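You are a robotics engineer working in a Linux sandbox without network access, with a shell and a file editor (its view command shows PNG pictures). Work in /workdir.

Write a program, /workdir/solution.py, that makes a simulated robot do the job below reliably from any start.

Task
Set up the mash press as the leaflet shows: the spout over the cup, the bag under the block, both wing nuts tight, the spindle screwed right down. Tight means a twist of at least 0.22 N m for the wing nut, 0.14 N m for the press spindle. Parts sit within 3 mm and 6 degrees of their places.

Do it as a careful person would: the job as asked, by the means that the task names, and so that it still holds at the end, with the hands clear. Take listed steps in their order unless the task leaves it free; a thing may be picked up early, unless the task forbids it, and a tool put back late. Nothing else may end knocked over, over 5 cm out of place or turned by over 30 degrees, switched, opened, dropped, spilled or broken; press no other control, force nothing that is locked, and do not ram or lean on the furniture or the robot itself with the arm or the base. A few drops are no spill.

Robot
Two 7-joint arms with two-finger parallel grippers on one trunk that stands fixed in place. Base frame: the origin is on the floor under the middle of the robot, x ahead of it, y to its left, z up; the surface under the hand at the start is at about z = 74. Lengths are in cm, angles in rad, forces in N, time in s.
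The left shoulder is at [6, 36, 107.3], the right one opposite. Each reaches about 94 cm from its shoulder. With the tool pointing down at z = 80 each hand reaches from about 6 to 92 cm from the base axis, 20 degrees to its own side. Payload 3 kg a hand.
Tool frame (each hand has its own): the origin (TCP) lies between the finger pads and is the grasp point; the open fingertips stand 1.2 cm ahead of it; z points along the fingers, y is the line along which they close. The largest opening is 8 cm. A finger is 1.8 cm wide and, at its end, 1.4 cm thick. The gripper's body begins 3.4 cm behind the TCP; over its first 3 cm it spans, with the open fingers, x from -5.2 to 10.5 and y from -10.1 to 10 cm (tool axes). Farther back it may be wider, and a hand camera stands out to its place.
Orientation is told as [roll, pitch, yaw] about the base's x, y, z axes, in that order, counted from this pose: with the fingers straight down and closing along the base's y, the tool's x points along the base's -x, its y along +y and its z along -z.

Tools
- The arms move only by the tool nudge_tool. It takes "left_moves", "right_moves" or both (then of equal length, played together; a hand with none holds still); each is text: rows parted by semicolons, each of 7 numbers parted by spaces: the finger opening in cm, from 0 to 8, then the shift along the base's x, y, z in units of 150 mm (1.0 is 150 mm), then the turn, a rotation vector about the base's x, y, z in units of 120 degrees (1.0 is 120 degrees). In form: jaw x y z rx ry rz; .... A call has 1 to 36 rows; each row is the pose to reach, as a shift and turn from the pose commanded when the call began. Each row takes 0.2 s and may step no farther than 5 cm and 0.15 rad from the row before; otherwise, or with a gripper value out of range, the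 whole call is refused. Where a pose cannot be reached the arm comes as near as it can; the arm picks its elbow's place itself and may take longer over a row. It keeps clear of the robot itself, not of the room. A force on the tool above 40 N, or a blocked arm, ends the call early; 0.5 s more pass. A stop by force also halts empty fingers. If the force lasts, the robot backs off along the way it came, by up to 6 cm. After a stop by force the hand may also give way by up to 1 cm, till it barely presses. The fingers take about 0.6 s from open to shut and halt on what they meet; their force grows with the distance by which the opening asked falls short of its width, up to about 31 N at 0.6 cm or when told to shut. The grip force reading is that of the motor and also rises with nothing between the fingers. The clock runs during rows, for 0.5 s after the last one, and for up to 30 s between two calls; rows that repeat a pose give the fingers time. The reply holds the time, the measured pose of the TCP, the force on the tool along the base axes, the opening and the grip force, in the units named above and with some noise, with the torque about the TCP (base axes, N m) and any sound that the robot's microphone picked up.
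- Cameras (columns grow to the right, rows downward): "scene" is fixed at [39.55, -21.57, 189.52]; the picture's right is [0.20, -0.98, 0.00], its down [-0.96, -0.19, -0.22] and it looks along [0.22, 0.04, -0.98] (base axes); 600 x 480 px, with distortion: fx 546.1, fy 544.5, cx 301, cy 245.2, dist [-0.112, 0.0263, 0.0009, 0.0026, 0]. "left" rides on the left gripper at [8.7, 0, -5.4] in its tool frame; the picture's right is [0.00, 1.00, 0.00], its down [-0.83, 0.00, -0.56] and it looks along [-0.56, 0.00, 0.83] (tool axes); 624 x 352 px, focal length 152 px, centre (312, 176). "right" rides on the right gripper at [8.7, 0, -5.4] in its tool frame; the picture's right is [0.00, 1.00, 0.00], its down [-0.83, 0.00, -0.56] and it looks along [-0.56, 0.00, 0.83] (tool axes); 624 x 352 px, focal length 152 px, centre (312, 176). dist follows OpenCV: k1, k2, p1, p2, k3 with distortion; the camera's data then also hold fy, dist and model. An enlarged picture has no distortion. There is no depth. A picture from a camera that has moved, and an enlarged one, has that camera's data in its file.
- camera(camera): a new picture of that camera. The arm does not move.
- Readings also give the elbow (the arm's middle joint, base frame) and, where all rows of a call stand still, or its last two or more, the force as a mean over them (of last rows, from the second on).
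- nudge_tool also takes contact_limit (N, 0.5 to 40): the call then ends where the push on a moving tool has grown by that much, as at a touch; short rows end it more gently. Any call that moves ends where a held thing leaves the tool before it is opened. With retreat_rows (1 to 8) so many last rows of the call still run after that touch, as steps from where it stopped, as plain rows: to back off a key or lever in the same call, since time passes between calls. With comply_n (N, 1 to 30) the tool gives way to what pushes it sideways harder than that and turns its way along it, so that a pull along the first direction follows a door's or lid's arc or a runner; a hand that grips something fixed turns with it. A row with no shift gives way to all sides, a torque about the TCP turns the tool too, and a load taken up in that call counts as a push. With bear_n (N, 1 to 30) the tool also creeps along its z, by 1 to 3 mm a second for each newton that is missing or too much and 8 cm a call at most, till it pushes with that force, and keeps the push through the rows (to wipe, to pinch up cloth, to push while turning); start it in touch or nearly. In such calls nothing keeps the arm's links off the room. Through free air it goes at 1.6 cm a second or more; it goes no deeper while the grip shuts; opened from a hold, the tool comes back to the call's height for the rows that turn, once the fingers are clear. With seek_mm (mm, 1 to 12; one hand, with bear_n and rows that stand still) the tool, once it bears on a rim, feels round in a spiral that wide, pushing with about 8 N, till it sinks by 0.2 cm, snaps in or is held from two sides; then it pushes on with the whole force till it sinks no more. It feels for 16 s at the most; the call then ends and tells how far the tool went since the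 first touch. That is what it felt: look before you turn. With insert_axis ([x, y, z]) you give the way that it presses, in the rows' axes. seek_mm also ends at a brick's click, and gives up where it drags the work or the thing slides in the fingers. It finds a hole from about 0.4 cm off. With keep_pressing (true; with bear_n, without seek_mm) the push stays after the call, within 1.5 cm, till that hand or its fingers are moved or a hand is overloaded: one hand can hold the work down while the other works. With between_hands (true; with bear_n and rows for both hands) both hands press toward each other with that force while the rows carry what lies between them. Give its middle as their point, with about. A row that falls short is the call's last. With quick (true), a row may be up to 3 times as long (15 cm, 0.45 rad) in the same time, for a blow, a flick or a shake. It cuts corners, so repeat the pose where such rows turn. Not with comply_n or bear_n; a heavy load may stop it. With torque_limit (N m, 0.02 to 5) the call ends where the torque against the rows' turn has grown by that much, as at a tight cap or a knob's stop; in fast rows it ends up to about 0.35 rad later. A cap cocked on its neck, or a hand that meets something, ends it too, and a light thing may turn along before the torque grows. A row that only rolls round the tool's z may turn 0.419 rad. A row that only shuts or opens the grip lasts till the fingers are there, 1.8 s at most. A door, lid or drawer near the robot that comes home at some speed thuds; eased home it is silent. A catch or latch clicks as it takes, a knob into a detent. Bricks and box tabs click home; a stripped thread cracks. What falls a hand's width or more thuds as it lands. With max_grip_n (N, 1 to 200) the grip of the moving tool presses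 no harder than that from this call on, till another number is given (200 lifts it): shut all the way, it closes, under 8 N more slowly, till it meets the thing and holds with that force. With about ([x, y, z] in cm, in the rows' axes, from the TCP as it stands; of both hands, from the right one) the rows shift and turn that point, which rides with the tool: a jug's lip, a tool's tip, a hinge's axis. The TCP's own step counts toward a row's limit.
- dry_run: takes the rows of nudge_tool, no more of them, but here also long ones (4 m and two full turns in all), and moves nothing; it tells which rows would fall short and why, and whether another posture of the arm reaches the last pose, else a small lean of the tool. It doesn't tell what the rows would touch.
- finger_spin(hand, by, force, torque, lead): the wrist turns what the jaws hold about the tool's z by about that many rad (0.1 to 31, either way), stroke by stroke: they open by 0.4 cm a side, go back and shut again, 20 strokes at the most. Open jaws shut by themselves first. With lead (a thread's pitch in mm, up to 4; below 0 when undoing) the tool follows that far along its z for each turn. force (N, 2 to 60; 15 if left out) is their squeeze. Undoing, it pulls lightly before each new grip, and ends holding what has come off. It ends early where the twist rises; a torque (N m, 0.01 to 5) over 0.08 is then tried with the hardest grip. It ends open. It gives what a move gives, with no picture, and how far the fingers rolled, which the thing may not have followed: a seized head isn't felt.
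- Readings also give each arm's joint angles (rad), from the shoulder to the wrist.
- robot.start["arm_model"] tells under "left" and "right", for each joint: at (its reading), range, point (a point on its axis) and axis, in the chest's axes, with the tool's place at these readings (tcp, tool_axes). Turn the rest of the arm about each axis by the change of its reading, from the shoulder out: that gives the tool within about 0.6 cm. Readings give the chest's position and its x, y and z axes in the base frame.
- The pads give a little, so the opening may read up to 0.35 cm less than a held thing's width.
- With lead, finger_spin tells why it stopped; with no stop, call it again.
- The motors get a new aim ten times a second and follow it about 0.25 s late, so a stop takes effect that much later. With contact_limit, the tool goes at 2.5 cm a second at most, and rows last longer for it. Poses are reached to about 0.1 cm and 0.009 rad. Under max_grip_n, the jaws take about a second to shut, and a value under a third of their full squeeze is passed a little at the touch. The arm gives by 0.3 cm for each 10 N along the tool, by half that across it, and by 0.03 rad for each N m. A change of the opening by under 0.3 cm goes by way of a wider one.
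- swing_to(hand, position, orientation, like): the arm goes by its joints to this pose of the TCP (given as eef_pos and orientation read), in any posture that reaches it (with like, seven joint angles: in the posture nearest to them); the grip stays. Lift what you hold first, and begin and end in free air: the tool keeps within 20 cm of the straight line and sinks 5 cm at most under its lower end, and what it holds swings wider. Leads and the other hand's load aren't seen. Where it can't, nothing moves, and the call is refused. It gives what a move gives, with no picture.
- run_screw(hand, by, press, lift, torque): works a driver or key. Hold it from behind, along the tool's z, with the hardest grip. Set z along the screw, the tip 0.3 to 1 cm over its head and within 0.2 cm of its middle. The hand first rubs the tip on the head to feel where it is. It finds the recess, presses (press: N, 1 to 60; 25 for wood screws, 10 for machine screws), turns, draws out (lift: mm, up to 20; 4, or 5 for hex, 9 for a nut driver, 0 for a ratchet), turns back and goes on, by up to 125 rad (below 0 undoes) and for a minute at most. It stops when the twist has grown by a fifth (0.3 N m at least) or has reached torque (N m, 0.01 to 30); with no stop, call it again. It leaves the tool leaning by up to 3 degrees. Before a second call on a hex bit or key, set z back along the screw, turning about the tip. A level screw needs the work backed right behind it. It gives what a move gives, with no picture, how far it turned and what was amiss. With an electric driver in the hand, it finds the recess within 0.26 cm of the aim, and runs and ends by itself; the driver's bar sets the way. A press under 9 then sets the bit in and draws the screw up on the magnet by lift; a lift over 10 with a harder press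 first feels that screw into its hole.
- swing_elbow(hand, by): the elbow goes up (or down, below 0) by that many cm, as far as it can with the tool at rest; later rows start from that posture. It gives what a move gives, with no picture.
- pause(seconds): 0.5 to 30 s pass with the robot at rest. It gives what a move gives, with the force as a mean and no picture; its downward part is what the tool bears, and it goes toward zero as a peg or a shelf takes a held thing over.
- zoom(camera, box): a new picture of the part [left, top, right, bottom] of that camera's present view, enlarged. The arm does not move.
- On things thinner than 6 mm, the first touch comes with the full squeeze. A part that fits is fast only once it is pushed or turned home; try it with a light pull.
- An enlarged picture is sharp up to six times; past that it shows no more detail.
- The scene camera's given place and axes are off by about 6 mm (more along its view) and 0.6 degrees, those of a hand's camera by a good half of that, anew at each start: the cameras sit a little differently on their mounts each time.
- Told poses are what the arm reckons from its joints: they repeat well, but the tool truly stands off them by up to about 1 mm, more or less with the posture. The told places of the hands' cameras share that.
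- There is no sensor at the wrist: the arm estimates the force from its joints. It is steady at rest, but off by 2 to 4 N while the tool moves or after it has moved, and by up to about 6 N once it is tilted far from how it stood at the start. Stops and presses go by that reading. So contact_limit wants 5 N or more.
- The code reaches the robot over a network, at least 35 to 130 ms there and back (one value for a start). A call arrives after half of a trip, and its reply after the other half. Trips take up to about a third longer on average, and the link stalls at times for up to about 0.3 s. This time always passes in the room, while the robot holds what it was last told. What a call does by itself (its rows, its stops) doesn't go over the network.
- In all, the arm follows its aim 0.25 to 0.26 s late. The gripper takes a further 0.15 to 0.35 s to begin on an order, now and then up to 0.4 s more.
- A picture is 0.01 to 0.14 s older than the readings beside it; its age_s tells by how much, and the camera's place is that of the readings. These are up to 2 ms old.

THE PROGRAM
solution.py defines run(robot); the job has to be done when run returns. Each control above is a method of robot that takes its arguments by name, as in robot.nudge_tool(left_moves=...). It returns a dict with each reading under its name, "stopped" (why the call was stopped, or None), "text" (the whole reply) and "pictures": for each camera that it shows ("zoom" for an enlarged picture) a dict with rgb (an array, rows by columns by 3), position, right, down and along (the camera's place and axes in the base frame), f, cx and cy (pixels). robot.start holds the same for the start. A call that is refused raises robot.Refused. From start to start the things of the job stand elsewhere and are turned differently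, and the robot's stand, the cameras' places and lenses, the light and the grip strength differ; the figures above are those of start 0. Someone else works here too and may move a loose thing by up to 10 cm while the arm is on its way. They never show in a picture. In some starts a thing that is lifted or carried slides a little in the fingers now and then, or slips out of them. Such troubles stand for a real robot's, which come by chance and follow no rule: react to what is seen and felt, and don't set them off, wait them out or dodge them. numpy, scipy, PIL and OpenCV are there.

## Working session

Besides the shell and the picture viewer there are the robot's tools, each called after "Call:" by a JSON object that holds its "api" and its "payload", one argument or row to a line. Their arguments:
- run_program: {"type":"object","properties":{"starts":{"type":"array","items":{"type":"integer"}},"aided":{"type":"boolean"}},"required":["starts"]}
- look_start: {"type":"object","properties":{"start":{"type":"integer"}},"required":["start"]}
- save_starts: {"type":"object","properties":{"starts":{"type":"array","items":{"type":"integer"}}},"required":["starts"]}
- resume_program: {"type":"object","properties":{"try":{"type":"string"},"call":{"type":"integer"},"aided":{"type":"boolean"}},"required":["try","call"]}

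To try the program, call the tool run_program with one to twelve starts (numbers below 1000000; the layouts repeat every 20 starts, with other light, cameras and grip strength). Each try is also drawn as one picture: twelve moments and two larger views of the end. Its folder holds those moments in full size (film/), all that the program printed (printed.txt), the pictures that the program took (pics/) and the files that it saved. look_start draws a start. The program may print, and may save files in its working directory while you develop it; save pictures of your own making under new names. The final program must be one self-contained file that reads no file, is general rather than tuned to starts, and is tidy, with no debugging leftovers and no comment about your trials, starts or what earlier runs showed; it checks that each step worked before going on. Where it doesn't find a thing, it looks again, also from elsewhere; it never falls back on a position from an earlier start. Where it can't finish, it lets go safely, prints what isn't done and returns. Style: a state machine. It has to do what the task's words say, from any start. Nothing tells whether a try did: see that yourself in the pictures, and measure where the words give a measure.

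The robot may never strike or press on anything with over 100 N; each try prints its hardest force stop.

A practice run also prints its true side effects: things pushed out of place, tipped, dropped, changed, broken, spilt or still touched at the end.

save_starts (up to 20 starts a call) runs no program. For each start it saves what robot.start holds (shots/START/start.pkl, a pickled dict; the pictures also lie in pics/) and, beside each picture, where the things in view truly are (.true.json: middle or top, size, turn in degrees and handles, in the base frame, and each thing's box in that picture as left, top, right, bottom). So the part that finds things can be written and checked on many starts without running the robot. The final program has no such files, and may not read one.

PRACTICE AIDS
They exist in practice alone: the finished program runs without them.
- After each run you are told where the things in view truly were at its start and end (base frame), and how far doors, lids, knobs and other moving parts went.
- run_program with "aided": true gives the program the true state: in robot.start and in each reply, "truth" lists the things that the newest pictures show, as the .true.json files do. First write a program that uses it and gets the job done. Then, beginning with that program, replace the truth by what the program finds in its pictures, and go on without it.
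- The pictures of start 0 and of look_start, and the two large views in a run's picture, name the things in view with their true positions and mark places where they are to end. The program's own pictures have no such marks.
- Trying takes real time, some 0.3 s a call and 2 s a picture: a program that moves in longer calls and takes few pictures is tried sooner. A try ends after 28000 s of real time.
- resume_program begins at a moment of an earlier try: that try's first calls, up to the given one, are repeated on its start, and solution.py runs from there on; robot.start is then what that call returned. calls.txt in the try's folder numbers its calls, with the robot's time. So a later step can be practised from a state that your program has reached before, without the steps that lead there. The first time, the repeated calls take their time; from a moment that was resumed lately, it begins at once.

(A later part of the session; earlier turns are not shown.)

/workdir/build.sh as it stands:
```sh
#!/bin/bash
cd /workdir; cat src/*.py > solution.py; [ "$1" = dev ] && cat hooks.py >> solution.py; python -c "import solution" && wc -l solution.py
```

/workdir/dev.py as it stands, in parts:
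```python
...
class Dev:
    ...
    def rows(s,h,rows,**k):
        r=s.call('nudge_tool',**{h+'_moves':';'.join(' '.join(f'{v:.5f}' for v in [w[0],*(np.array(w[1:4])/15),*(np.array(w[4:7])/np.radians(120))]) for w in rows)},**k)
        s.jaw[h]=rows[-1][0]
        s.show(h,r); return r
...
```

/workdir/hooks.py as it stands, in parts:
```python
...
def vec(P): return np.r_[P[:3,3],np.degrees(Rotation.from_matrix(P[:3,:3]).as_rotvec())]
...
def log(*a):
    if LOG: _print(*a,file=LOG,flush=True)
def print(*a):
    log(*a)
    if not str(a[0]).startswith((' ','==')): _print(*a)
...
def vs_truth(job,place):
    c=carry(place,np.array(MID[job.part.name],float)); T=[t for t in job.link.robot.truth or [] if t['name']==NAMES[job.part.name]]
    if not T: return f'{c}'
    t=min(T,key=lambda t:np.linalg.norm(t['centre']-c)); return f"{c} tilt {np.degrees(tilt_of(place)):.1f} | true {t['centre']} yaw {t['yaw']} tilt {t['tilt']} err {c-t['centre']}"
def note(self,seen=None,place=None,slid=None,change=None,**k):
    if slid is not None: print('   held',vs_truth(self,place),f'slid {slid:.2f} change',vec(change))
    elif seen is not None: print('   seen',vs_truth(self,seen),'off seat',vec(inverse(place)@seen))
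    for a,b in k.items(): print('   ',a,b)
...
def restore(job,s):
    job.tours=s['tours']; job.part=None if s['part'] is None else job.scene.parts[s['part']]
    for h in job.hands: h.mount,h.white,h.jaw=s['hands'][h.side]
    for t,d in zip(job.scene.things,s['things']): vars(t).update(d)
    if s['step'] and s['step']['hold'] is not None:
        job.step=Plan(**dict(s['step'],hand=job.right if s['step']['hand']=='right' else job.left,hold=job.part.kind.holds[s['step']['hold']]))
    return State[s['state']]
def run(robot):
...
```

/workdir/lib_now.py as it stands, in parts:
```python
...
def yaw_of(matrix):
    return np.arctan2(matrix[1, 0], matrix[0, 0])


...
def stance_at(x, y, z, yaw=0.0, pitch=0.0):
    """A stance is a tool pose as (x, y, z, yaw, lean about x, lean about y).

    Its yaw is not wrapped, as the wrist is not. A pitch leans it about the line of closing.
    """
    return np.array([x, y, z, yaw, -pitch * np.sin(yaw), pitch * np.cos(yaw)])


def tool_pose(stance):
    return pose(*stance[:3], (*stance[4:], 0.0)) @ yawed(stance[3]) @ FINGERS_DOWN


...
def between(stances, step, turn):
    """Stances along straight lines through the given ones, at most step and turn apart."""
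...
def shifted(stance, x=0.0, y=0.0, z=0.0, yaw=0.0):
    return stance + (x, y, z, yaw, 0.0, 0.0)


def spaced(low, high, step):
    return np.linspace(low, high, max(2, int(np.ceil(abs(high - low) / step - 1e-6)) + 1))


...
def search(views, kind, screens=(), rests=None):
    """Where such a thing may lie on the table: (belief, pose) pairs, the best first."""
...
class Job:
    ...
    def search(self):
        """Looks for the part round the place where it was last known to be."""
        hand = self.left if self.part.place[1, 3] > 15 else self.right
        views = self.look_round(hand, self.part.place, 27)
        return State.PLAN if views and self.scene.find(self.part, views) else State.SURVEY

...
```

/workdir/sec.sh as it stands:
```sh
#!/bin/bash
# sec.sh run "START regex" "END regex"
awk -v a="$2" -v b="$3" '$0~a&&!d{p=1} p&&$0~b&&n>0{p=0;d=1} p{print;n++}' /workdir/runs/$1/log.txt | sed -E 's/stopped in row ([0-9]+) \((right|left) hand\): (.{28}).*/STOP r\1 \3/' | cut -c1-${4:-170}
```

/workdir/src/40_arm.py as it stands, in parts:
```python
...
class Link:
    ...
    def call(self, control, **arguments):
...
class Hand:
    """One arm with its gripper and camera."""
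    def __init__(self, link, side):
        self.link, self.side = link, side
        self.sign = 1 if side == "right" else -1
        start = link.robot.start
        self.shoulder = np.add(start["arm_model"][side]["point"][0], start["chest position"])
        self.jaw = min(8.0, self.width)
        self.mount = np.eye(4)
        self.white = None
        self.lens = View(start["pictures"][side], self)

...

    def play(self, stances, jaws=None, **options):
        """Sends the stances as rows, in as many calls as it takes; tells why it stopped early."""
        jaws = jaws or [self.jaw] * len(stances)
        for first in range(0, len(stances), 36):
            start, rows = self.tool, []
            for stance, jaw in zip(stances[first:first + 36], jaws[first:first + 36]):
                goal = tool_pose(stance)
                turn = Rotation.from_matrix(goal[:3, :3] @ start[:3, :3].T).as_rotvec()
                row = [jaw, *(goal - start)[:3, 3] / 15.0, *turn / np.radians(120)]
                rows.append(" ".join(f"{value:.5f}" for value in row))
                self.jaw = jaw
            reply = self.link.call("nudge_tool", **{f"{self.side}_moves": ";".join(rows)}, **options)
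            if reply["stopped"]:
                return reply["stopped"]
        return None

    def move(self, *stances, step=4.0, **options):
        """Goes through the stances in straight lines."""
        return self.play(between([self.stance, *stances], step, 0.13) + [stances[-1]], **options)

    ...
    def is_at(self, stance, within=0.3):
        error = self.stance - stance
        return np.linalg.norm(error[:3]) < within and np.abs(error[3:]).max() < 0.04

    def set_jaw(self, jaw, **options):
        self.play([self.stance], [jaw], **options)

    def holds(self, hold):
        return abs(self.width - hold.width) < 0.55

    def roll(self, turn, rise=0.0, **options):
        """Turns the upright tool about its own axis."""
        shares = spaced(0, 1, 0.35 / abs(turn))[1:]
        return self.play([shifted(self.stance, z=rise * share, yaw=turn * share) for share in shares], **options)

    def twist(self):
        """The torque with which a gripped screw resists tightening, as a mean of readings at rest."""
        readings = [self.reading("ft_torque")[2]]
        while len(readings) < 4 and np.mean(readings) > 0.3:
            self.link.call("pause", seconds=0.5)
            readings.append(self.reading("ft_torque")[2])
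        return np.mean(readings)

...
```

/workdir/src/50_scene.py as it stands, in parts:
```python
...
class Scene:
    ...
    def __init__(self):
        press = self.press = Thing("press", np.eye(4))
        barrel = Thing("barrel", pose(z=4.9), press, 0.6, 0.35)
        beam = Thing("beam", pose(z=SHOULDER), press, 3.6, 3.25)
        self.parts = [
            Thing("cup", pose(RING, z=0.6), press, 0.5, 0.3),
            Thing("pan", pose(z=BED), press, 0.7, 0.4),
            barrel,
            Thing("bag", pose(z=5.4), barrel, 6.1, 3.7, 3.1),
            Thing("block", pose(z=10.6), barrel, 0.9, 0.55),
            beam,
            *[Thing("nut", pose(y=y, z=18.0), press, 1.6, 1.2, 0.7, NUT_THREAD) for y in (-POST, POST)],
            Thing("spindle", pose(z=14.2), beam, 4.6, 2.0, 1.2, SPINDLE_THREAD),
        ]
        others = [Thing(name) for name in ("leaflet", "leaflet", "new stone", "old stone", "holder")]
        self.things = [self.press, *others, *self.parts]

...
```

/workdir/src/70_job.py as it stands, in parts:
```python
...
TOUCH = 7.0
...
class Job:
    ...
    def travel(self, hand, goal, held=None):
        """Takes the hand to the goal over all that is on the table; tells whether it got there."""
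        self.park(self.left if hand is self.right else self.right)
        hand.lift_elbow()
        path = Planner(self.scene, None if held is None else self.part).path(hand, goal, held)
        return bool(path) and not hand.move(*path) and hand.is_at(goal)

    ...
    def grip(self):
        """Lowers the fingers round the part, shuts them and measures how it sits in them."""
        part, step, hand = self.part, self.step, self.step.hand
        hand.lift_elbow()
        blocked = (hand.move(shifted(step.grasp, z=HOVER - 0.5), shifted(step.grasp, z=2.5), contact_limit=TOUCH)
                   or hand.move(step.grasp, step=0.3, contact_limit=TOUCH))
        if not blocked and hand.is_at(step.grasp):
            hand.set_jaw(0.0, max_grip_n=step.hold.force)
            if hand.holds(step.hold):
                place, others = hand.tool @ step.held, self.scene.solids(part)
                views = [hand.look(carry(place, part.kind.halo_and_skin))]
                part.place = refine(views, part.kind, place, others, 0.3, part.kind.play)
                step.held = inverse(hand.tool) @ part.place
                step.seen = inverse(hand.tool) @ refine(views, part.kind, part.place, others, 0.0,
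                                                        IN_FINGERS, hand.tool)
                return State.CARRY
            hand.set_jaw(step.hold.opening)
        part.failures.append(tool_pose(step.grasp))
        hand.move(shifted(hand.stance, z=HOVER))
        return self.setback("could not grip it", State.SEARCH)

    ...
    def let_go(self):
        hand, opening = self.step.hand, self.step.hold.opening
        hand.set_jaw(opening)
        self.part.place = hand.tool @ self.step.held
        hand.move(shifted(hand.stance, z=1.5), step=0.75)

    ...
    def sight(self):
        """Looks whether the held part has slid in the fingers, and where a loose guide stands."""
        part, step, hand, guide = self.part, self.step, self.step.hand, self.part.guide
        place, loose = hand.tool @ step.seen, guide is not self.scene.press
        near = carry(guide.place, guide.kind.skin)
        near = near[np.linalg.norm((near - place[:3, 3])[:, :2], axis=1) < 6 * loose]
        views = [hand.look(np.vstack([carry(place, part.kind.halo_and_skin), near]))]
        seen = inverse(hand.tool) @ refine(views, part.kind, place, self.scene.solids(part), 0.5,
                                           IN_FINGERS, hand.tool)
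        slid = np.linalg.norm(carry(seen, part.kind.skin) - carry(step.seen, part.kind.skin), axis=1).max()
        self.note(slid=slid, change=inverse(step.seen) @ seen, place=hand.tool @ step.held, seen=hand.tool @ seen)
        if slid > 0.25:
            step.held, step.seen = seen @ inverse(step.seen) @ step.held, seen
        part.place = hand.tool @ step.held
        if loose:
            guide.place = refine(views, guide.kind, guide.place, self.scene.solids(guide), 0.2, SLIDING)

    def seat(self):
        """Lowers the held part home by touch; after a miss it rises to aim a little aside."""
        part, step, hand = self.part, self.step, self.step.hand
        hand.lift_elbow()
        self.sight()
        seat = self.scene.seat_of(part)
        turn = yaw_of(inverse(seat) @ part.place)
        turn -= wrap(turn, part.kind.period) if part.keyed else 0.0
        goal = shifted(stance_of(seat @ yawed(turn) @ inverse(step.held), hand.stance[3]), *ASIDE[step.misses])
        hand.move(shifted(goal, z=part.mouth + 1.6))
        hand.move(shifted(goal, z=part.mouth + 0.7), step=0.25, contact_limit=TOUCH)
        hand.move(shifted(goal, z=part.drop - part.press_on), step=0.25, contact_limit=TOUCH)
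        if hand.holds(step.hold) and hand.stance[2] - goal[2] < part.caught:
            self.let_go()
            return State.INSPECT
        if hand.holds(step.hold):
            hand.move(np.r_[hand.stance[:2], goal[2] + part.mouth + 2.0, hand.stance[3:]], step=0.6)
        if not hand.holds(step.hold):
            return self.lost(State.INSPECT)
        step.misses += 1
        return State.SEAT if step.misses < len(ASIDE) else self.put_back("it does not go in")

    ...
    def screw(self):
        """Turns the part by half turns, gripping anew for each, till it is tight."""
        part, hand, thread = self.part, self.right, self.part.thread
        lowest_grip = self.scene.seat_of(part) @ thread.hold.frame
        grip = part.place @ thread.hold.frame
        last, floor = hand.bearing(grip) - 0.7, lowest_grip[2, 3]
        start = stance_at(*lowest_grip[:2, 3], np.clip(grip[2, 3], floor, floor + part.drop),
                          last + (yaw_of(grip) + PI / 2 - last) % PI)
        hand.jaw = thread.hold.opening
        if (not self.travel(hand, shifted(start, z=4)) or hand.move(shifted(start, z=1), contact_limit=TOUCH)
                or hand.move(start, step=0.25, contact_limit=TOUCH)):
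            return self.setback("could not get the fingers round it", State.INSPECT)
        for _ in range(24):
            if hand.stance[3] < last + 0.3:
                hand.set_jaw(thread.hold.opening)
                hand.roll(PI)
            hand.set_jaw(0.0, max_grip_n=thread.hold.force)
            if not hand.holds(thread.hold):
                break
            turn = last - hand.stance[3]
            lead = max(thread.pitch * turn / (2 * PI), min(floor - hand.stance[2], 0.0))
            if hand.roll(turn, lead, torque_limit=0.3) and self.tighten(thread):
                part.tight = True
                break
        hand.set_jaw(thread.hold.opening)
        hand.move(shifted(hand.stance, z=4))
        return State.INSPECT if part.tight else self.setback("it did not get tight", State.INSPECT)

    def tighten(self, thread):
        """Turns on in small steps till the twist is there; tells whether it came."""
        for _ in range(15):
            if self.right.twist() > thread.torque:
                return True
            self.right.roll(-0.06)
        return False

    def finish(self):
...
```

```bash
cd /workdir; cat > ed.py <<'E'
def sub(f,a,b,n=1):
    f='/workdir/src/'+f; s=open(f).read(); assert s.count(a)==n,(f,a,s.count(a)); open(f,'w').write(s.replace(a,b))
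E
python - <<'E'
from ed import sub
sub('40_arm.py','''        self.jaw = min(8.0, self.width)
''','''        self.jaw = min(8.0, self.width)
        self.aim = self.stance          # the stance last commanded, from which rows are counted
''')
sub('40_arm.py','''            start, rows = self.tool, []
            for stance, jaw in zip(stances[first:first + 36], jaws[first:first + 36]):
                goal = tool_pose(stance)
                turn = Rotation.from_matrix(goal[:3, :3] @ start[:3, :3].T).as_rotvec()
                row = [jaw, *(goal - start)[:3, 3] / 15.0, *turn / np.radians(120)]
                rows.append(" ".join(f"{value:.5f}" for value in row))
                self.jaw = jaw
            reply = self.link.call("nudge_tool", **{f"{self.side}_moves": ";".join(rows)}, **options)
            if reply["stopped"]:
                return reply["stopped"]
        return None
''','''            start, rows = tool_pose(self.aim), []
            for stance in stances[first:first + 36]:
                goal = tool_pose(stance)
                turn = Rotation.from_matrix(goal[:3, :3] @ start[:3, :3].T).as_rotvec()
                row = [self.jaw, *(goal - start)[:3, 3] / 15.0, *turn / np.radians(120)]
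                rows.append(" ".join(f"{value:.5f}" for value in row))
            reply = self.link.call("nudge_tool", **{f"{self.side}_moves": ";".join(rows)}, **options)
            if reply["stopped"] or not self.is_at(stance, 0.5):
                self.aim = self.stance
            else:
                self.aim = stance + 0.3 * (self.stance - stance)
            if reply["stopped"]:
                return reply["stopped"]
        return None
''')
sub('40_arm.py','''    def play(self, stances, jaws=None, **options):''','''    def play(self, stances, **options):''')
sub('40_arm.py','''        jaws = jaws or [self.jaw] * len(stances)
''','')
sub('40_arm.py','''between([self.stance, *stances], step, 0.13) + [stances[-1]], **options)''','''between([self.aim, *stances], step, 0.13) + [stances[-1]], **options)''')
sub('40_arm.py','''        self.play([self.stance], [jaw], **options)''','''        self.jaw = jaw
        self.play([self.aim], **options)''')
sub('40_arm.py','''    def roll(self, turn, rise=0.0, **options):
        """Turns the upright tool about its own axis."""
        shares = spaced(0, 1, 0.35 / abs(turn))[1:]
        return self.play([shifted(self.stance, z=rise * share, yaw=turn * share) for share in shares], **options)
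''','''    def roll_to(self, stance, **options):
        """Turns the upright tool about its own axis, which may go in longer steps."""
        return self.play(between([self.aim, stance], 1.0, 0.35), **options)
''')
sub('50_scene.py','barrel, 6.1, 3.7, 3.1)','barrel, 6.1, 4.0, 3.4)')
sub('70_job.py','''        for _ in range(24):
            if hand.stance[3] < last + 0.3:
                hand.set_jaw(thread.hold.opening)
                hand.roll(PI)
            hand.set_jaw(0.0, max_grip_n=thread.hold.force)
            if not hand.holds(thread.hold):
                break
            turn = last - hand.stance[3]
            lead = max(thread.pitch * turn / (2 * PI), min(floor - hand.stance[2], 0.0))
            if hand.roll(turn, lead, torque_limit=0.3) and self.tighten(thread):
                part.tight = True
                break
''','''        for _ in range(24):
            if stance[3] < last + 0.3:
                hand.set_jaw(thread.hold.opening)
                stance[3] += PI
                hand.roll_to(stance)
            hand.set_jaw(0.0, max_grip_n=thread.hold.force)
            if not hand.holds(thread.hold):
                break
            stance[2:4] = max(stance[2] - thread.pitch * (stance[3] - last) / (2 * PI), floor), last
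            if hand.roll_to(stance, torque_limit=0.3):
                stance[3] = hand.aim[3]
                part.tight = self.tighten(stance, thread.torque)
                if part.tight:
                    break
''')
sub('70_job.py','''        start = stance_at(*lowest_grip[:2, 3], np.clip(grip[2, 3], floor, floor + part.drop),
                          last + (yaw_of(grip) + PI / 2 - last) % PI)
        hand.jaw = thread.hold.opening
        if (not self.travel(hand, shifted(start, z=4)) or hand.move(shifted(start, z=1), contact_limit=TOUCH)
                or hand.move(start, step=0.25, contact_limit=TOUCH)):''','''        stance = stance_at(*lowest_grip[:2, 3], np.clip(grip[2, 3], floor, floor + part.drop),
                           last + (yaw_of(grip) + PI / 2 - last) % PI)
        hand.jaw = thread.hold.opening
        if (not self.travel(hand, shifted(stance, z=4)) or hand.move(shifted(stance, z=1), contact_limit=TOUCH)
                or hand.move(stance, step=0.25, contact_limit=TOUCH)):''')
sub('70_job.py','''    def tighten(self, thread):
        """Turns on in small steps till the twist is there; tells whether it came."""
        for _ in range(15):
            if self.right.twist() > thread.torque:
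                return True
            self.right.roll(-0.06)
        return False
''','''    def tighten(self, stance, torque):
        """Turns the stance on in small steps till the twist is there; tells whether it came."""
        for _ in range(15):
            if self.right.twist() > torque:
                return True
            stance[3] -= 0.06
            self.right.roll_to(stance)
        return False
''')
sub('70_job.py','hand.move(shifted(hand.stance, z=HOVER))','hand.move(shifted(hand.aim, z=HOVER))')
sub('70_job.py','hand.move(shifted(hand.stance, z=1.5), step=0.75)','hand.move(shifted(hand.aim, z=1.5), step=0.75)')
sub('70_job.py','hand.move(shifted(hand.stance, z=4))','hand.move(shifted(hand.aim, z=4))')
sub('70_job.py','hand.move(np.r_[hand.stance[:2], goal[2] + part.mouth + 2.0, hand.stance[3:]], step=0.6)','hand.move(shifted(goal, z=part.mouth + 2.0), step=0.6)')
sub('70_job.py','if slid > 0.25:','if slid > 0.3:')
s=open('/workdir/hooks.py').read()
s=s.replace("f'slid {slid:.2f} change',vec(change))","f'slid {slid:.2f} change',vec(change),'\\n   own ',vs_truth(self,seen))")
s=s.replace("for h in job.hands: h.mount,h.white,h.jaw=s['hands'][h.side]","for h in job.hands: h.mount,h.white,h.jaw=s['hands'][h.side]; h.aim=h.stance")
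open('/workdir/hooks.py','w').write(s)
E
./build.sh dev
```

```text
1584 solution.py
```

Call:
{"api": "run_program", "payload": {
  "starts": [4,7,6,14],
  "aided": true
}}

```text
start 4: the program ran to its end; ended at 917 s after 497 calls; force stops 0; side effects: none; picture: runs/036_start4/film.png
truly, at the start (base frame, cm): drip cup middle [58.0, -11.4, 75.8], turned 4.0 degrees; drip pan middle [41.2, 3.2, 75.0], turned -111.0 degrees; perforated barrel middle [66.4, 9.1, 77.3], turned -99.0 degrees; cassava mash bag middle [76.1, 13.1, 76.6], turned 24.0 degrees; pressing block middle [77.6, -39.2, 75.8], turned -178.0 degrees; cross beam middle [43.4, -40.4, 75.4], turned -147.0 degrees; wing nut middle [58.8, -41.6, 75.2], turned -149.0 degrees; wing nut middle [78.0, -31.5, 75.2], turned -112.0 degrees; press spindle middle [89.5, -48.3, 75.5], turned 171.0 degrees
truly, at the end (base frame, cm): drip cup middle [57.0, -19.0, 76.4], turned 11.0 degrees; drip pan middle [65.4, -18.9, 79.5], turned -91.0 degrees; perforated barrel middle [67.2, -18.9, 82.2], turned -123.0 degrees; cassava mash bag middle [67.1, -18.9, 82.0], turned -7.0 degrees; pressing block middle [67.2, -18.7, 86.4], turned -159.0 degrees; cross beam middle [67.1, -18.9, 91.4], turned -90.0 degrees; wing nut middle [67.1, -26.8, 93.2], turned 173.0 degrees; wing nut middle [67.1, -11.2, 93.2], turned -179.0 degrees; press spindle middle [67.1, -18.9, 93.2], turned -146.0 degrees
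nut: it is not where it was
The press is set up.

start 7: the program ran to its end; ended at 458 s after 168 calls; force stops 0; side effects: none; picture: runs/036_start7/film.png
truly, at the start (base frame, cm): drip cup middle [53.5, 1.1, 75.8], turned 135.0 degrees; drip pan middle [57.5, 16.1, 75.0], turned 60.0 degrees; perforated barrel middle [84.5, -0.8, 77.3], turned 7.0 degrees; cassava mash bag middle [80.9, 9.3, 76.6], turned 28.0 degrees; pressing block middle [83.7, -24.5, 75.8], turned -83.0 degrees; cross beam middle [56.5, -28.5, 75.4], turned -27.0 degrees; wing nut middle [71.0, -34.2, 75.2], turned 154.0 degrees; wing nut middle [49.8, -42.6, 75.2], turned 164.0 degrees; press spindle middle [71.4, -45.2, 75.5], turned 23.0 degrees; new millstone middle [64.6, -57.5, 76.5], turned -80.0 degrees; thumb nut middle [58.1, -67.5, 74.8], turned 90.0 degrees
truly, at the end (base frame, cm): drip cup middle [62.0, -14.0, 76.4], turned 87.0 degrees; drip pan middle [85.6, -16.4, 75.0], turned 34.0 degrees; perforated barrel middle [84.5, -0.8, 77.3], turned 7.0 degrees; cassava mash bag middle [80.9, 9.3, 76.6], turned 28.0 degrees; pressing block middle [83.7, -24.5, 75.8], turned -83.0 degrees; cross beam middle [56.5, -28.5, 75.4], turned -27.0 degrees; wing nut middle [71.0, -34.2, 75.2], turned 154.0 degrees; wing nut middle [49.8, -42.6, 75.2], turned 164.0 degrees; press spindle middle [71.4, -45.2, 75.5], turned 23.0 degrees
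pan: it is not where it was
pan: it slipped from the fingers
pan: no way to grip it
pan: no way to grip it
pan: no way to grip it
pan: no way to grip it
pan: no way to grip it
Not done: pan, barrel, bag, block, beam, nut, nut, spindle

start 6: the program ran to its end; ended at 826 s after 438 calls; force stops 0; side effects: none; picture: runs/036_start6/film.png
truly, at the start (base frame, cm): drip cup middle [59.1, -6.8, 75.8], turned -130.0 degrees; drip pan middle [62.6, 9.4, 75.0], turned -164.0 degrees; perforated barrel middle [82.3, -3.8, 77.3], turned -108.0 degrees; cassava mash bag middle [79.4, 7.9, 76.6], turned 1.0 degrees; pressing block middle [84.2, -24.2, 75.8], turned 72.0 degrees; cross beam middle [52.8, -24.1, 75.4], turned -58.0 degrees; wing nut middle [67.7, -33.0, 75.2], turned -113.0 degrees; wing nut middle [54.0, -38.8, 75.2], turned 85.0 degrees; press spindle middle [81.2, -36.3, 75.5], turned 97.0 degrees
truly, at the end (base frame, cm): drip cup middle [62.0, -13.9, 76.4], turned 107.0 degrees; drip pan middle [70.4, -13.9, 79.5], turned -91.0 degrees; perforated barrel middle [72.2, -14.0, 82.2], turned -99.0 degrees; cassava mash bag middle [72.2, -14.0, 82.0], turned -10.0 degrees; pressing block middle [72.3, -14.0, 86.4], turned 107.0 degrees; cross beam middle [72.1, -13.9, 91.4], turned -90.0 degrees; wing nut middle [72.1, -21.8, 93.2], turned -177.0 degrees; wing nut middle [72.1, -6.2, 93.2], turned -1.0 degrees; press spindle middle [72.1, -13.9, 93.2], turned 102.0 degrees
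The press is set up.

start 14: the program ran to its end; ended at 910 s after 473 calls; force stops 0; side effects: none; picture: runs/036_start14/film.png
truly, at the start (base frame, cm): drip cup middle [64.9, 1.2, 75.8], turned 171.0 degrees; drip pan middle [67.8, 12.5, 75.0], turned 78.0 degrees; perforated barrel middle [82.6, 13.3, 77.3], turned -39.0 degrees; cassava mash bag middle [78.0, 24.6, 76.6], turned -165.0 degrees; pressing block middle [86.4, -25.4, 75.8], turned -63.0 degrees; cross beam middle [52.8, -25.2, 75.4], turned -117.0 degrees; wing nut middle [73.9, -25.5, 75.2], turned -163.0 degrees; wing nut middle [64.3, -33.3, 75.2], turned 101.0 degrees; press spindle middle [87.0, -41.0, 75.5], turned -125.0 degrees
truly, at the end (base frame, cm): drip cup middle [67.1, -9.0, 76.4], turned 165.0 degrees; drip pan middle [75.3, -9.0, 79.5], turned -89.0 degrees; perforated barrel middle [77.1, -9.1, 82.2], turned -58.0 degrees; cassava mash bag middle [77.3, -9.1, 82.0], turned 135.0 degrees; pressing block middle [77.1, -9.2, 86.4], turned 11.0 degrees; cross beam middle [77.1, -9.0, 91.4], turned -90.0 degrees; wing nut middle [77.1, -1.2, 93.2], turned -158.0 degrees; wing nut middle [77.1, -16.8, 93.2], turned -6.0 degrees; press spindle middle [77.1, -9.0, 93.2], turned -116.0 degrees
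beam: it slipped from the fingers
spindle: it slipped from the fingers
The press is set up.
```

```bash
cd /workdir; ./sec.sh 036_start7 "== PLAN pan" "== SURVEY" 190; echo; grep -n -B9 -A9 "slipped" runs/036_start14/log.txt | cut -c1-230
```

```text
== PLAN pan @50 t=130
   plan right hold 2 cost 0.6 grasp [56.12 16.93 75.75  1.57 -0.    0.  ] release [ 72.01 -13.98  80.25  -1.05  -0.     0.  ] seats True cpu 0.7
== APPROACH pan @50 t=130
   #51 t=134 r n12 p=[56.12, 16.96, 81.72] o=[0.002, 0.003, 1.564] F=[0.2, -0.8, -0.4] Tz=-0.14 w=6.72 el=121 q5=0.0 
   belief 0.14 edge 0.09 colour 0.28 spill 0.10 views [52]
pan: it is not where it was
   place [57.59 16.08 75.  ] tilt 0.0 | true [53.8, 20.3, 75.0] yaw 58.0 tilt 0 err [ 3.79 -4.22  0.  ]
== SEARCH pan @52 t=134
   #53 t=139 r n22 p=[34.02, -49.96, 112.01] o=[-0.004, -0.002, -0.002] F=[-0.2, -0.2, -0.8] Tz=-0.06 w=6.72 el=133 q5=-0.4 
   #54 t=143 l n14 p=[56.16, 16.93, 100.96] o=[0.002, 0.002, 0.136] F=[-1.1, -0.3, 0.0] Tz=-0.1 w=7.99 el=138 q5=-0.1 
   #56 t=147 l n16 p=[56.14, 16.95, 101.0] o=[-0.002, 0.005, -1.457] F=[-0.5, -1.1, 0.1] Tz=-0.01 w=7.99 el=138 q5=-0.1 
   place [53.84 20.3  75.  ] tilt 0.0 | true [53.8, 20.3, 75.0] yaw 58.0 tilt 0 err [ 0.04 -0.    0.  ]
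== PLAN pan @57 t=147
   plan right hold 2 cost 0.6 grasp [52.4  21.19 75.75  1.54 -0.    0.  ] release [ 72.01 -13.98  80.25  -1.05  -0.     0.  ] seats True cpu 0.7
== APPROACH pan @57 t=147
   #58 t=154 l n15 p=[33.97, 49.99, 112.01] o=[-0.002, 0.0, 0.002] F=[0.0, -1.9, 0.8] Tz=-0.02 w=7.99 el=134 q5=0.3 
   #59 elbow [-12.11, -36.41, 134.52] q5=-0.2 None
   #60 t=161 r n23 p=[52.4, 21.19, 81.75] o=[-0.002, -0.002, 1.538] F=[0.0, 0.8, 0.1] Tz=0.01 w=6.72 el=120 q5=-0.2 
   belief 0.49 edge 0.68 colour 0.43 spill 0.10 views [61]
   place [53.73 20.3  75.  ] tilt 0.0 | true [53.8, 20.3, 75.0] yaw 58.0 tilt 0 err [-0.07 -0.    0.  ]
== GRIP pan @61 t=161
   #62 t=163 r n3 p=[52.31, 21.15, 78.26] o=[0.0, -0.002, 1.543] F=[0.8, 0.1, -0.4] Tz=-0.04 w=6.72 el=118 q5=-0.3 
   #63 t=166 r n10 p=[52.26, 21.15, 75.81] o=[0.0, -0.002, 1.543] F=[-0.8, -0.5, -0.4] Tz=0.02 w=6.72 el=117 q5=-0.3 
   #64 t=168 r n1 p=[52.26, 21.15, 75.82] o=[0.0, -0.002, 1.543] F=[-0.7, -0.4, -0.5] Tz=-0.03 w=6.1 el=117 q5=-0.3 
   place [53.67 20.25 75.07] tilt 0.1 | true [53.8, 20.3, 75.0] yaw 59.0 tilt 0 err [-0.13 -0.05  0.07]
== CARRY pan @65 t=168
   #66 t=175 r n33 p=[72.05, -13.9, 93.17] o=[-0.005, 0.004, -1.044] F=[0.3, 1.0, -2.0] Tz=0.08 w=0.0 el=129 q5=0.2 STOP r31 the held thing left the tool
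   #67 t=177 r n1 p=[72.04, -13.92, 93.35] o=[-0.002, 0.003, -1.042] F=[0.0, -0.2, 0.4] Tz=-0.14 w=6.7 el=129 q5=0.2 
pan: it slipped from the fingers
== SEARCH pan @67 t=177
   #68 t=179 r n10 p=[72.08, -13.94, 101.18] o=[0.002, -0.002, -0.176] F=[-0.2, -0.5, -0.4] Tz=0.04 w=6.7 el=131 q5=0.1 
   #70 t=183 r n16 p=[72.03, -13.92, 101.11] o=[0.004, -0.004, 1.426] F=[0.1, -0.7, -0.7] Tz=0.1 w=6.7 el=131 q5=-0.1 
   place [ 85.59 -16.31  75.  ] tilt 0.0 | true [85.6, -16.4, 75.0] yaw 34.0 tilt 0 err [-0.01  0.09  0.  ]
== PLAN pan @71 t=183
pan: no way to grip it

214-   place [ 52.66 -25.15  75.4 ] tilt 0.0 | true [52.8, -25.2, 75.4] yaw -117.0 tilt 0 err [-0.14  0.05  0.  ]
215-== GRIP beam @155 t=336
216-   #156 t=338 r n3 p=[52.64, -25.13, 78.08] o=[0.004, 0.0, 1.098] F=[0.9, -0.6, 0.9] Tz=0.04 w=5.42 el=133 q5=-0.2 
217-   #157 t=341 r n10 p=[52.69, -25.12, 75.64] o=[0.004, 0.0, 1.098] F=[1.8, 0.5, 1.4] Tz=0.11 w=5.42 el=132 q5=-0.2 
218-   #158 t=342 r n1 p=[52.69, -25.13, 75.64] o=[0.004, 0.0, 1.098] F=[1.5, 0.5, 1.6] Tz=0.06 w=3.57 el=132 q5=-0.2 
219-   place [ 52.65 -25.11  75.44] tilt 0.2 | true [52.8, -25.1, 75.4] yaw -117.0 tilt 0 err [-0.15 -0.01  0.04]
220-== CARRY beam @159 t=342
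221-   #160 t=345 r n14 p=[59.05, -20.85, 90.49] o=[0.005, 0.005, 1.213] F=[2.5, -0.2, -1.3] Tz=0.02 w=0.0 el=136 q5=-0.1 stopped in row 8 (right hand): the held thing left the tool; the commanded pose is now the measured one
222-   #161 t=346 r n1 p=[58.93, -20.96, 90.56] o=[0.004, 0.003, 1.213] F=[1.6, 0.1, -0.2] Tz=-0.01 w=5.38 el=136 q5=-0.1 
223:beam: it slipped from the fingers
224-== SEARCH beam @161 t=346
225-   #162 t=348 r n6 p=[58.84, -20.89, 101.09] o=[-0.002, -0.002, 1.38] F=[1.4, -0.4, 0.1] Tz=0.04 w=5.38 el=138 q5=-0.0 
226-   #164 t=352 r n16 p=[58.96, -20.9, 100.98] o=[-0.002, 0.002, -0.218] F=[1.4, -0.1, 0.2] Tz=0.04 w=5.38 el=138 q5=-0.0 
227-   place [ 52.93 -25.27  75.4 ] tilt 0.0 | true [53.0, -25.3, 75.4] yaw -116.0 tilt 0 err [-0.07  0.03  0.  ]
228-== PLAN beam @165 t=352
229-   plan right hold 0 cost 0.0 grasp [ 52.93 -25.27  75.6    1.12  -0.     0.  ] release [76.93 -8.95 91.6   1.57 -0.    0.  ] seats True cpu 0.0
230-== APPROACH beam @165 t=352
231-   #166 t=356 r n14 p=[52.88, -25.32, 81.61] o=[0.004, 0.0, 1.113] F=[1.6, -1.0, 0.7] Tz=0.1 w=5.38 el=135 q5=-0.2 
232-   belief 0.84 edge 0.89 colour 0.78 spill 0.00 views [167]
--
449-   place [ 86.79 -41.27  75.5 ] tilt 80.0 | true [87.0, -41.0, 75.5] yaw -125.0 tilt 80 err [-0.21 -0.27 -0.  ]
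450-== GRIP spindle @382 t=724
451-   #383 t=726 r n3 p=[83.52, -38.67, 78.71] o=[-0.005, 0.602, 2.469] F=[0.3, -0.4, 1.9] Tz=0.21 w=6.8 el=118 q5=-0.9 
452-   #384 t=728 r n10 p=[83.53, -38.69, 76.26] o=[-0.005, 0.602, 2.469] F=[0.4, -0.4, 2.0] Tz=0.19 w=6.8 el=117 q5=-0.9 
453-   #385 t=730 r n1 p=[83.51, -38.72, 76.27] o=[-0.003, 0.602, 2.471] F=[0.3, -1.0, 1.7] Tz=0.16 w=4.9 el=117 q5=-0.9 
454-   place [ 86.83 -41.46  75.55] tilt 80.1 | true [87.0, -41.1, 75.5] yaw -124.0 tilt 80 err [-0.17 -0.36  0.05]
455-== CARRY spindle @386 t=730
456-   #387 t=733 r n24 p=[82.7, -35.11, 104.08] o=[-0.082, 0.438, 2.389] F=[2.6, 1.2, 0.6] Tz=-0.06 w=0.0 el=130 q5=-0.5 stopped in row 11 (right hand): the held thing left the tool; the commanded pose is now the measured one hea
457-   #388 t=734 r n1 p=[82.67, -35.16, 104.09] o=[-0.082, 0.44, 2.389] F=[2.2, 0.1, 1.4] Tz=-0.02 w=6.76 el=130 q5=-0.5 
458:spindle: it slipped from the fingers
459-== SEARCH spindle @388 t=734
460-   #389 t=739 r n20 p=[79.83, -40.33, 100.98] o=[-0.004, 0.003, 1.046] F=[1.1, -0.6, 0.0] Tz=0.15 w=6.76 el=127 q5=-0.1 
461-   #391 t=744 r n20 p=[79.79, -40.32, 100.95] o=[0.004, 0.004, -0.559] F=[0.7, -0.2, -2.1] Tz=0.13 w=6.76 el=127 q5=0.1 
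462-   place [ 83.53 -34.05  75.5 ] tilt 80.0 | true [83.4, -34.1, 75.5] yaw 10.0 tilt 80 err [ 0.13  0.05 -0.  ]
463-== PLAN spindle @392 t=744
464-   plan right hold 0 cost 1.3 grasp [ 81.56 -30.42  76.23  -1.07  -0.     0.  ] release [ 56.07 -33.27  76.23   2.59   0.    -0.  ] seats False cpu 2.3
465-== APPROACH spindle @392 t=744
466-   #393 t=750 r n10 p=[81.58, -30.47, 82.23] o=[0.0, 0.002, -1.073] F=[0.8, -0.1, 0.2] Tz=0.11 w=6.76 el=118 q5=0.2 
467-   belief 0.59 edge 0.50 colour 0.71 spill 0.02 views [394]
```

View /workdir/runs/036_start7/film.png

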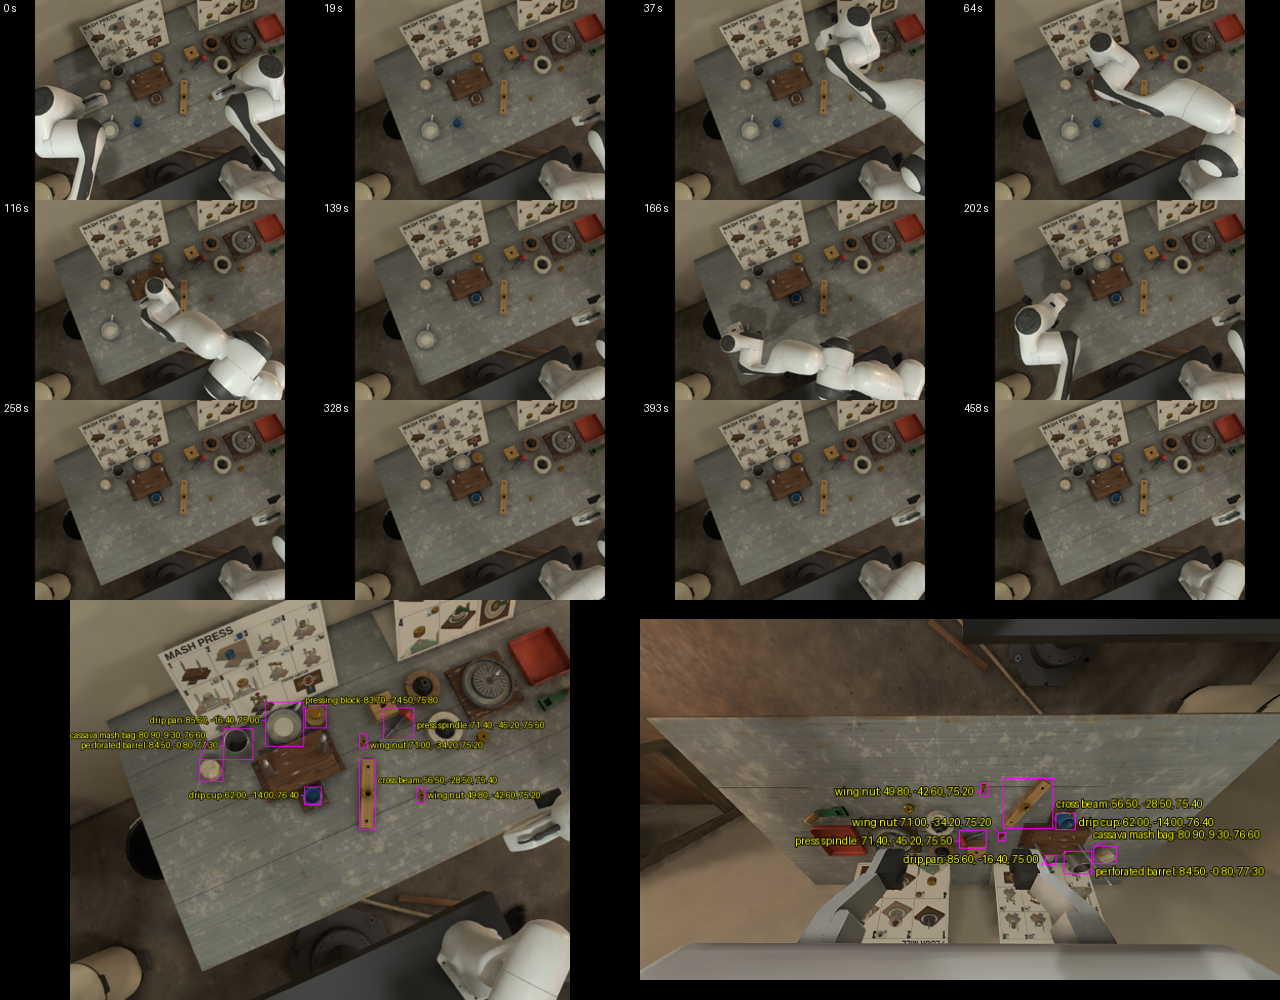

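```bash
cd /workdir; cat > summ.py <<'E'
import sys,re,glob,pickle,numpy as np
for d in sorted(sum([glob.glob(f'/workdir/runs/{a}*') for a in sys.argv[1:]],[])):
    try: L=open(d+'/log.txt').read().split('\n')
    except Exception: continue
    out=[];st=None;prev=None;miss={};plans=[];errs=[]
    for i,l in enumerate(L):
        if l.startswith('=='):
            w=l.split(); prev=st; st=(w[1],w[2]); at=w[-2]
            if st==prev and st[0]=='SEAT': miss[st[1]]=miss.get(st[1],0)+1
        elif l and not l.startswith(' '): out.append(f'[{at}] '+l)
        elif 'slid' in l:
            s=float(re.search(r'slid (\S+)',l)[1])
            if s>0.25: out.append(f"[{at}] {st[1]} slid {s} "+l[l.index('change'):].replace('  ',' '))
        elif l.startswith('   belief') and st[0] in('APPROACH','INSPECT'):
            b=float(l.split()[1])
            if .2<b<.45: out.append(f'[{at}] {st} belief {b}')
        elif l.startswith('   plan'): w=l.split(); plans.append(f"{st[1][:2]}{w[1][0].upper()}{w[3]}{'' if 'seats True' in l else '>'}")
        elif 'leant' in l or 'above 40' in l or 'blocked' in l: out.append(f'[{at}] '+l[-150:])
        elif 'STOP' in l or 'stopped in' in l:
            if st[0] not in('SEAT','SCREW','SET_DOWN') and 'left the tool' not in l: out.append(f'[{at}] {st} stop '+l[l.index('stopped'):][:90])
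    print(d.split('/')[-1],' '.join(plans),'| misses',miss); [print('    ',o) for o in out]
E
python summ.py 030 036; grep -h -A1 "held.*slid" runs/036*/log.txt | grep -A1 -E "held \[ *[0-9. -]+ (100\.|99\.)" | sed -E 's/\| true.*err/err/' | cut -c1-140; grep -h "left the tool" runs/036*/log.txt | sed 's/.*measured one//'
```

```text
030_start0 cuR6 paR9 baR7 baR8 baL5> baR0 blR10 beR0 nuR0 nuR0 spR3> spR9> spR0 | misses {}
     [@66] ('APPROACH', 'barrel') belief 0.27
     [@66] barrel: it is not where it was
     [@392] spindle slid 0.33 change [-0.05 0.14 0.09 -0.97 0.26 0.04]
030_start1 cuR9 paR2 baR5 baR10 blR8 beR0 nuR0 nuR0 nuR0 spR3> spR0 | misses {}
     [@231] nut: it is not where it was
036_start14 cuR7 paR2 baL4> baR10 baL4> baR10 blR4 beR0 beR0 nuR0 nuR0 spR0 spR0> spR0 | misses {}
     [@159] beam: it slipped from the fingers
     [@386] spindle: it slipped from the fingers
     [@472] The press is set up.
036_start4 cuR6 paR9 baR10 baL3> baR11 blR5 beR0 nuR0 nuR3> nuR0 nuR0 spR10> spR0 | misses {}
     [@106] bag slid 0.26 change [-0.07 -0.24 -0.01 -1.84 0.15 0.17] 
     [@259] nut: it is not where it was
     [@496] The press is set up.
036_start6 cuR3 paR9 baR10 baL3> baR11 blR11 beR0 nuR0 nuR0 spR9> spR0 | misses {}
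     [@108] bag slid 0.26 change [-0.07 -0.23 0.05 -1.49 0.59 -0.02] 
     [@371] spindle slid 0.37 change [-0.11 0.35 -0.07 0.65 0.67 0.03] 
     [@437] The press is set up.
036_start7 cuR11 paR2 paR2 | misses {}
     [@50] pan: it is not where it was
     [@65] pan: it slipped from the fingers
     [@71] pan: no way to grip it
     [@95] pan: no way to grip it
     [@119] pan: no way to grip it
     [@143] pan: no way to grip it
     [@167] pan: no way to grip it
     [@167] Not done: pan, barrel, bag, block, beam, nut, nut, spindle
   held [ 76.95  -8.93 100.12] tilt 0.7 err [-0.15  0.07 -0.08] slid 0.20 change [-0.02  0.13 -0.07 -0.27 -0.16  0.1 ] 
   own  [ 76.86  -9.03 100.05] tilt 2.1 err [-0.24 -0.03 -0.15]
--
   held [ 67.11 -18.91 100.07] tilt 0.4 err [ 0.01 -0.01 -0.23] slid 0.14 change [-0.13  0.04 -0.03  0.21  0.67  0.01] 
   own  [ 67.12 -18.79 100.05] tilt 1.8 err [ 0.02  0.11 -0.25]
--
   held [ 72.05 -13.76 100.18] tilt 0.1 err [-0.05  0.14 -0.22] slid 0.37 change [-0.11  0.35 -0.07  0.65  0.67  0.03] 
   own  [ 71.93 -13.84 100.11] tilt 1.5 err [-0.17  0.06 -0.29]

 heard: thud
```

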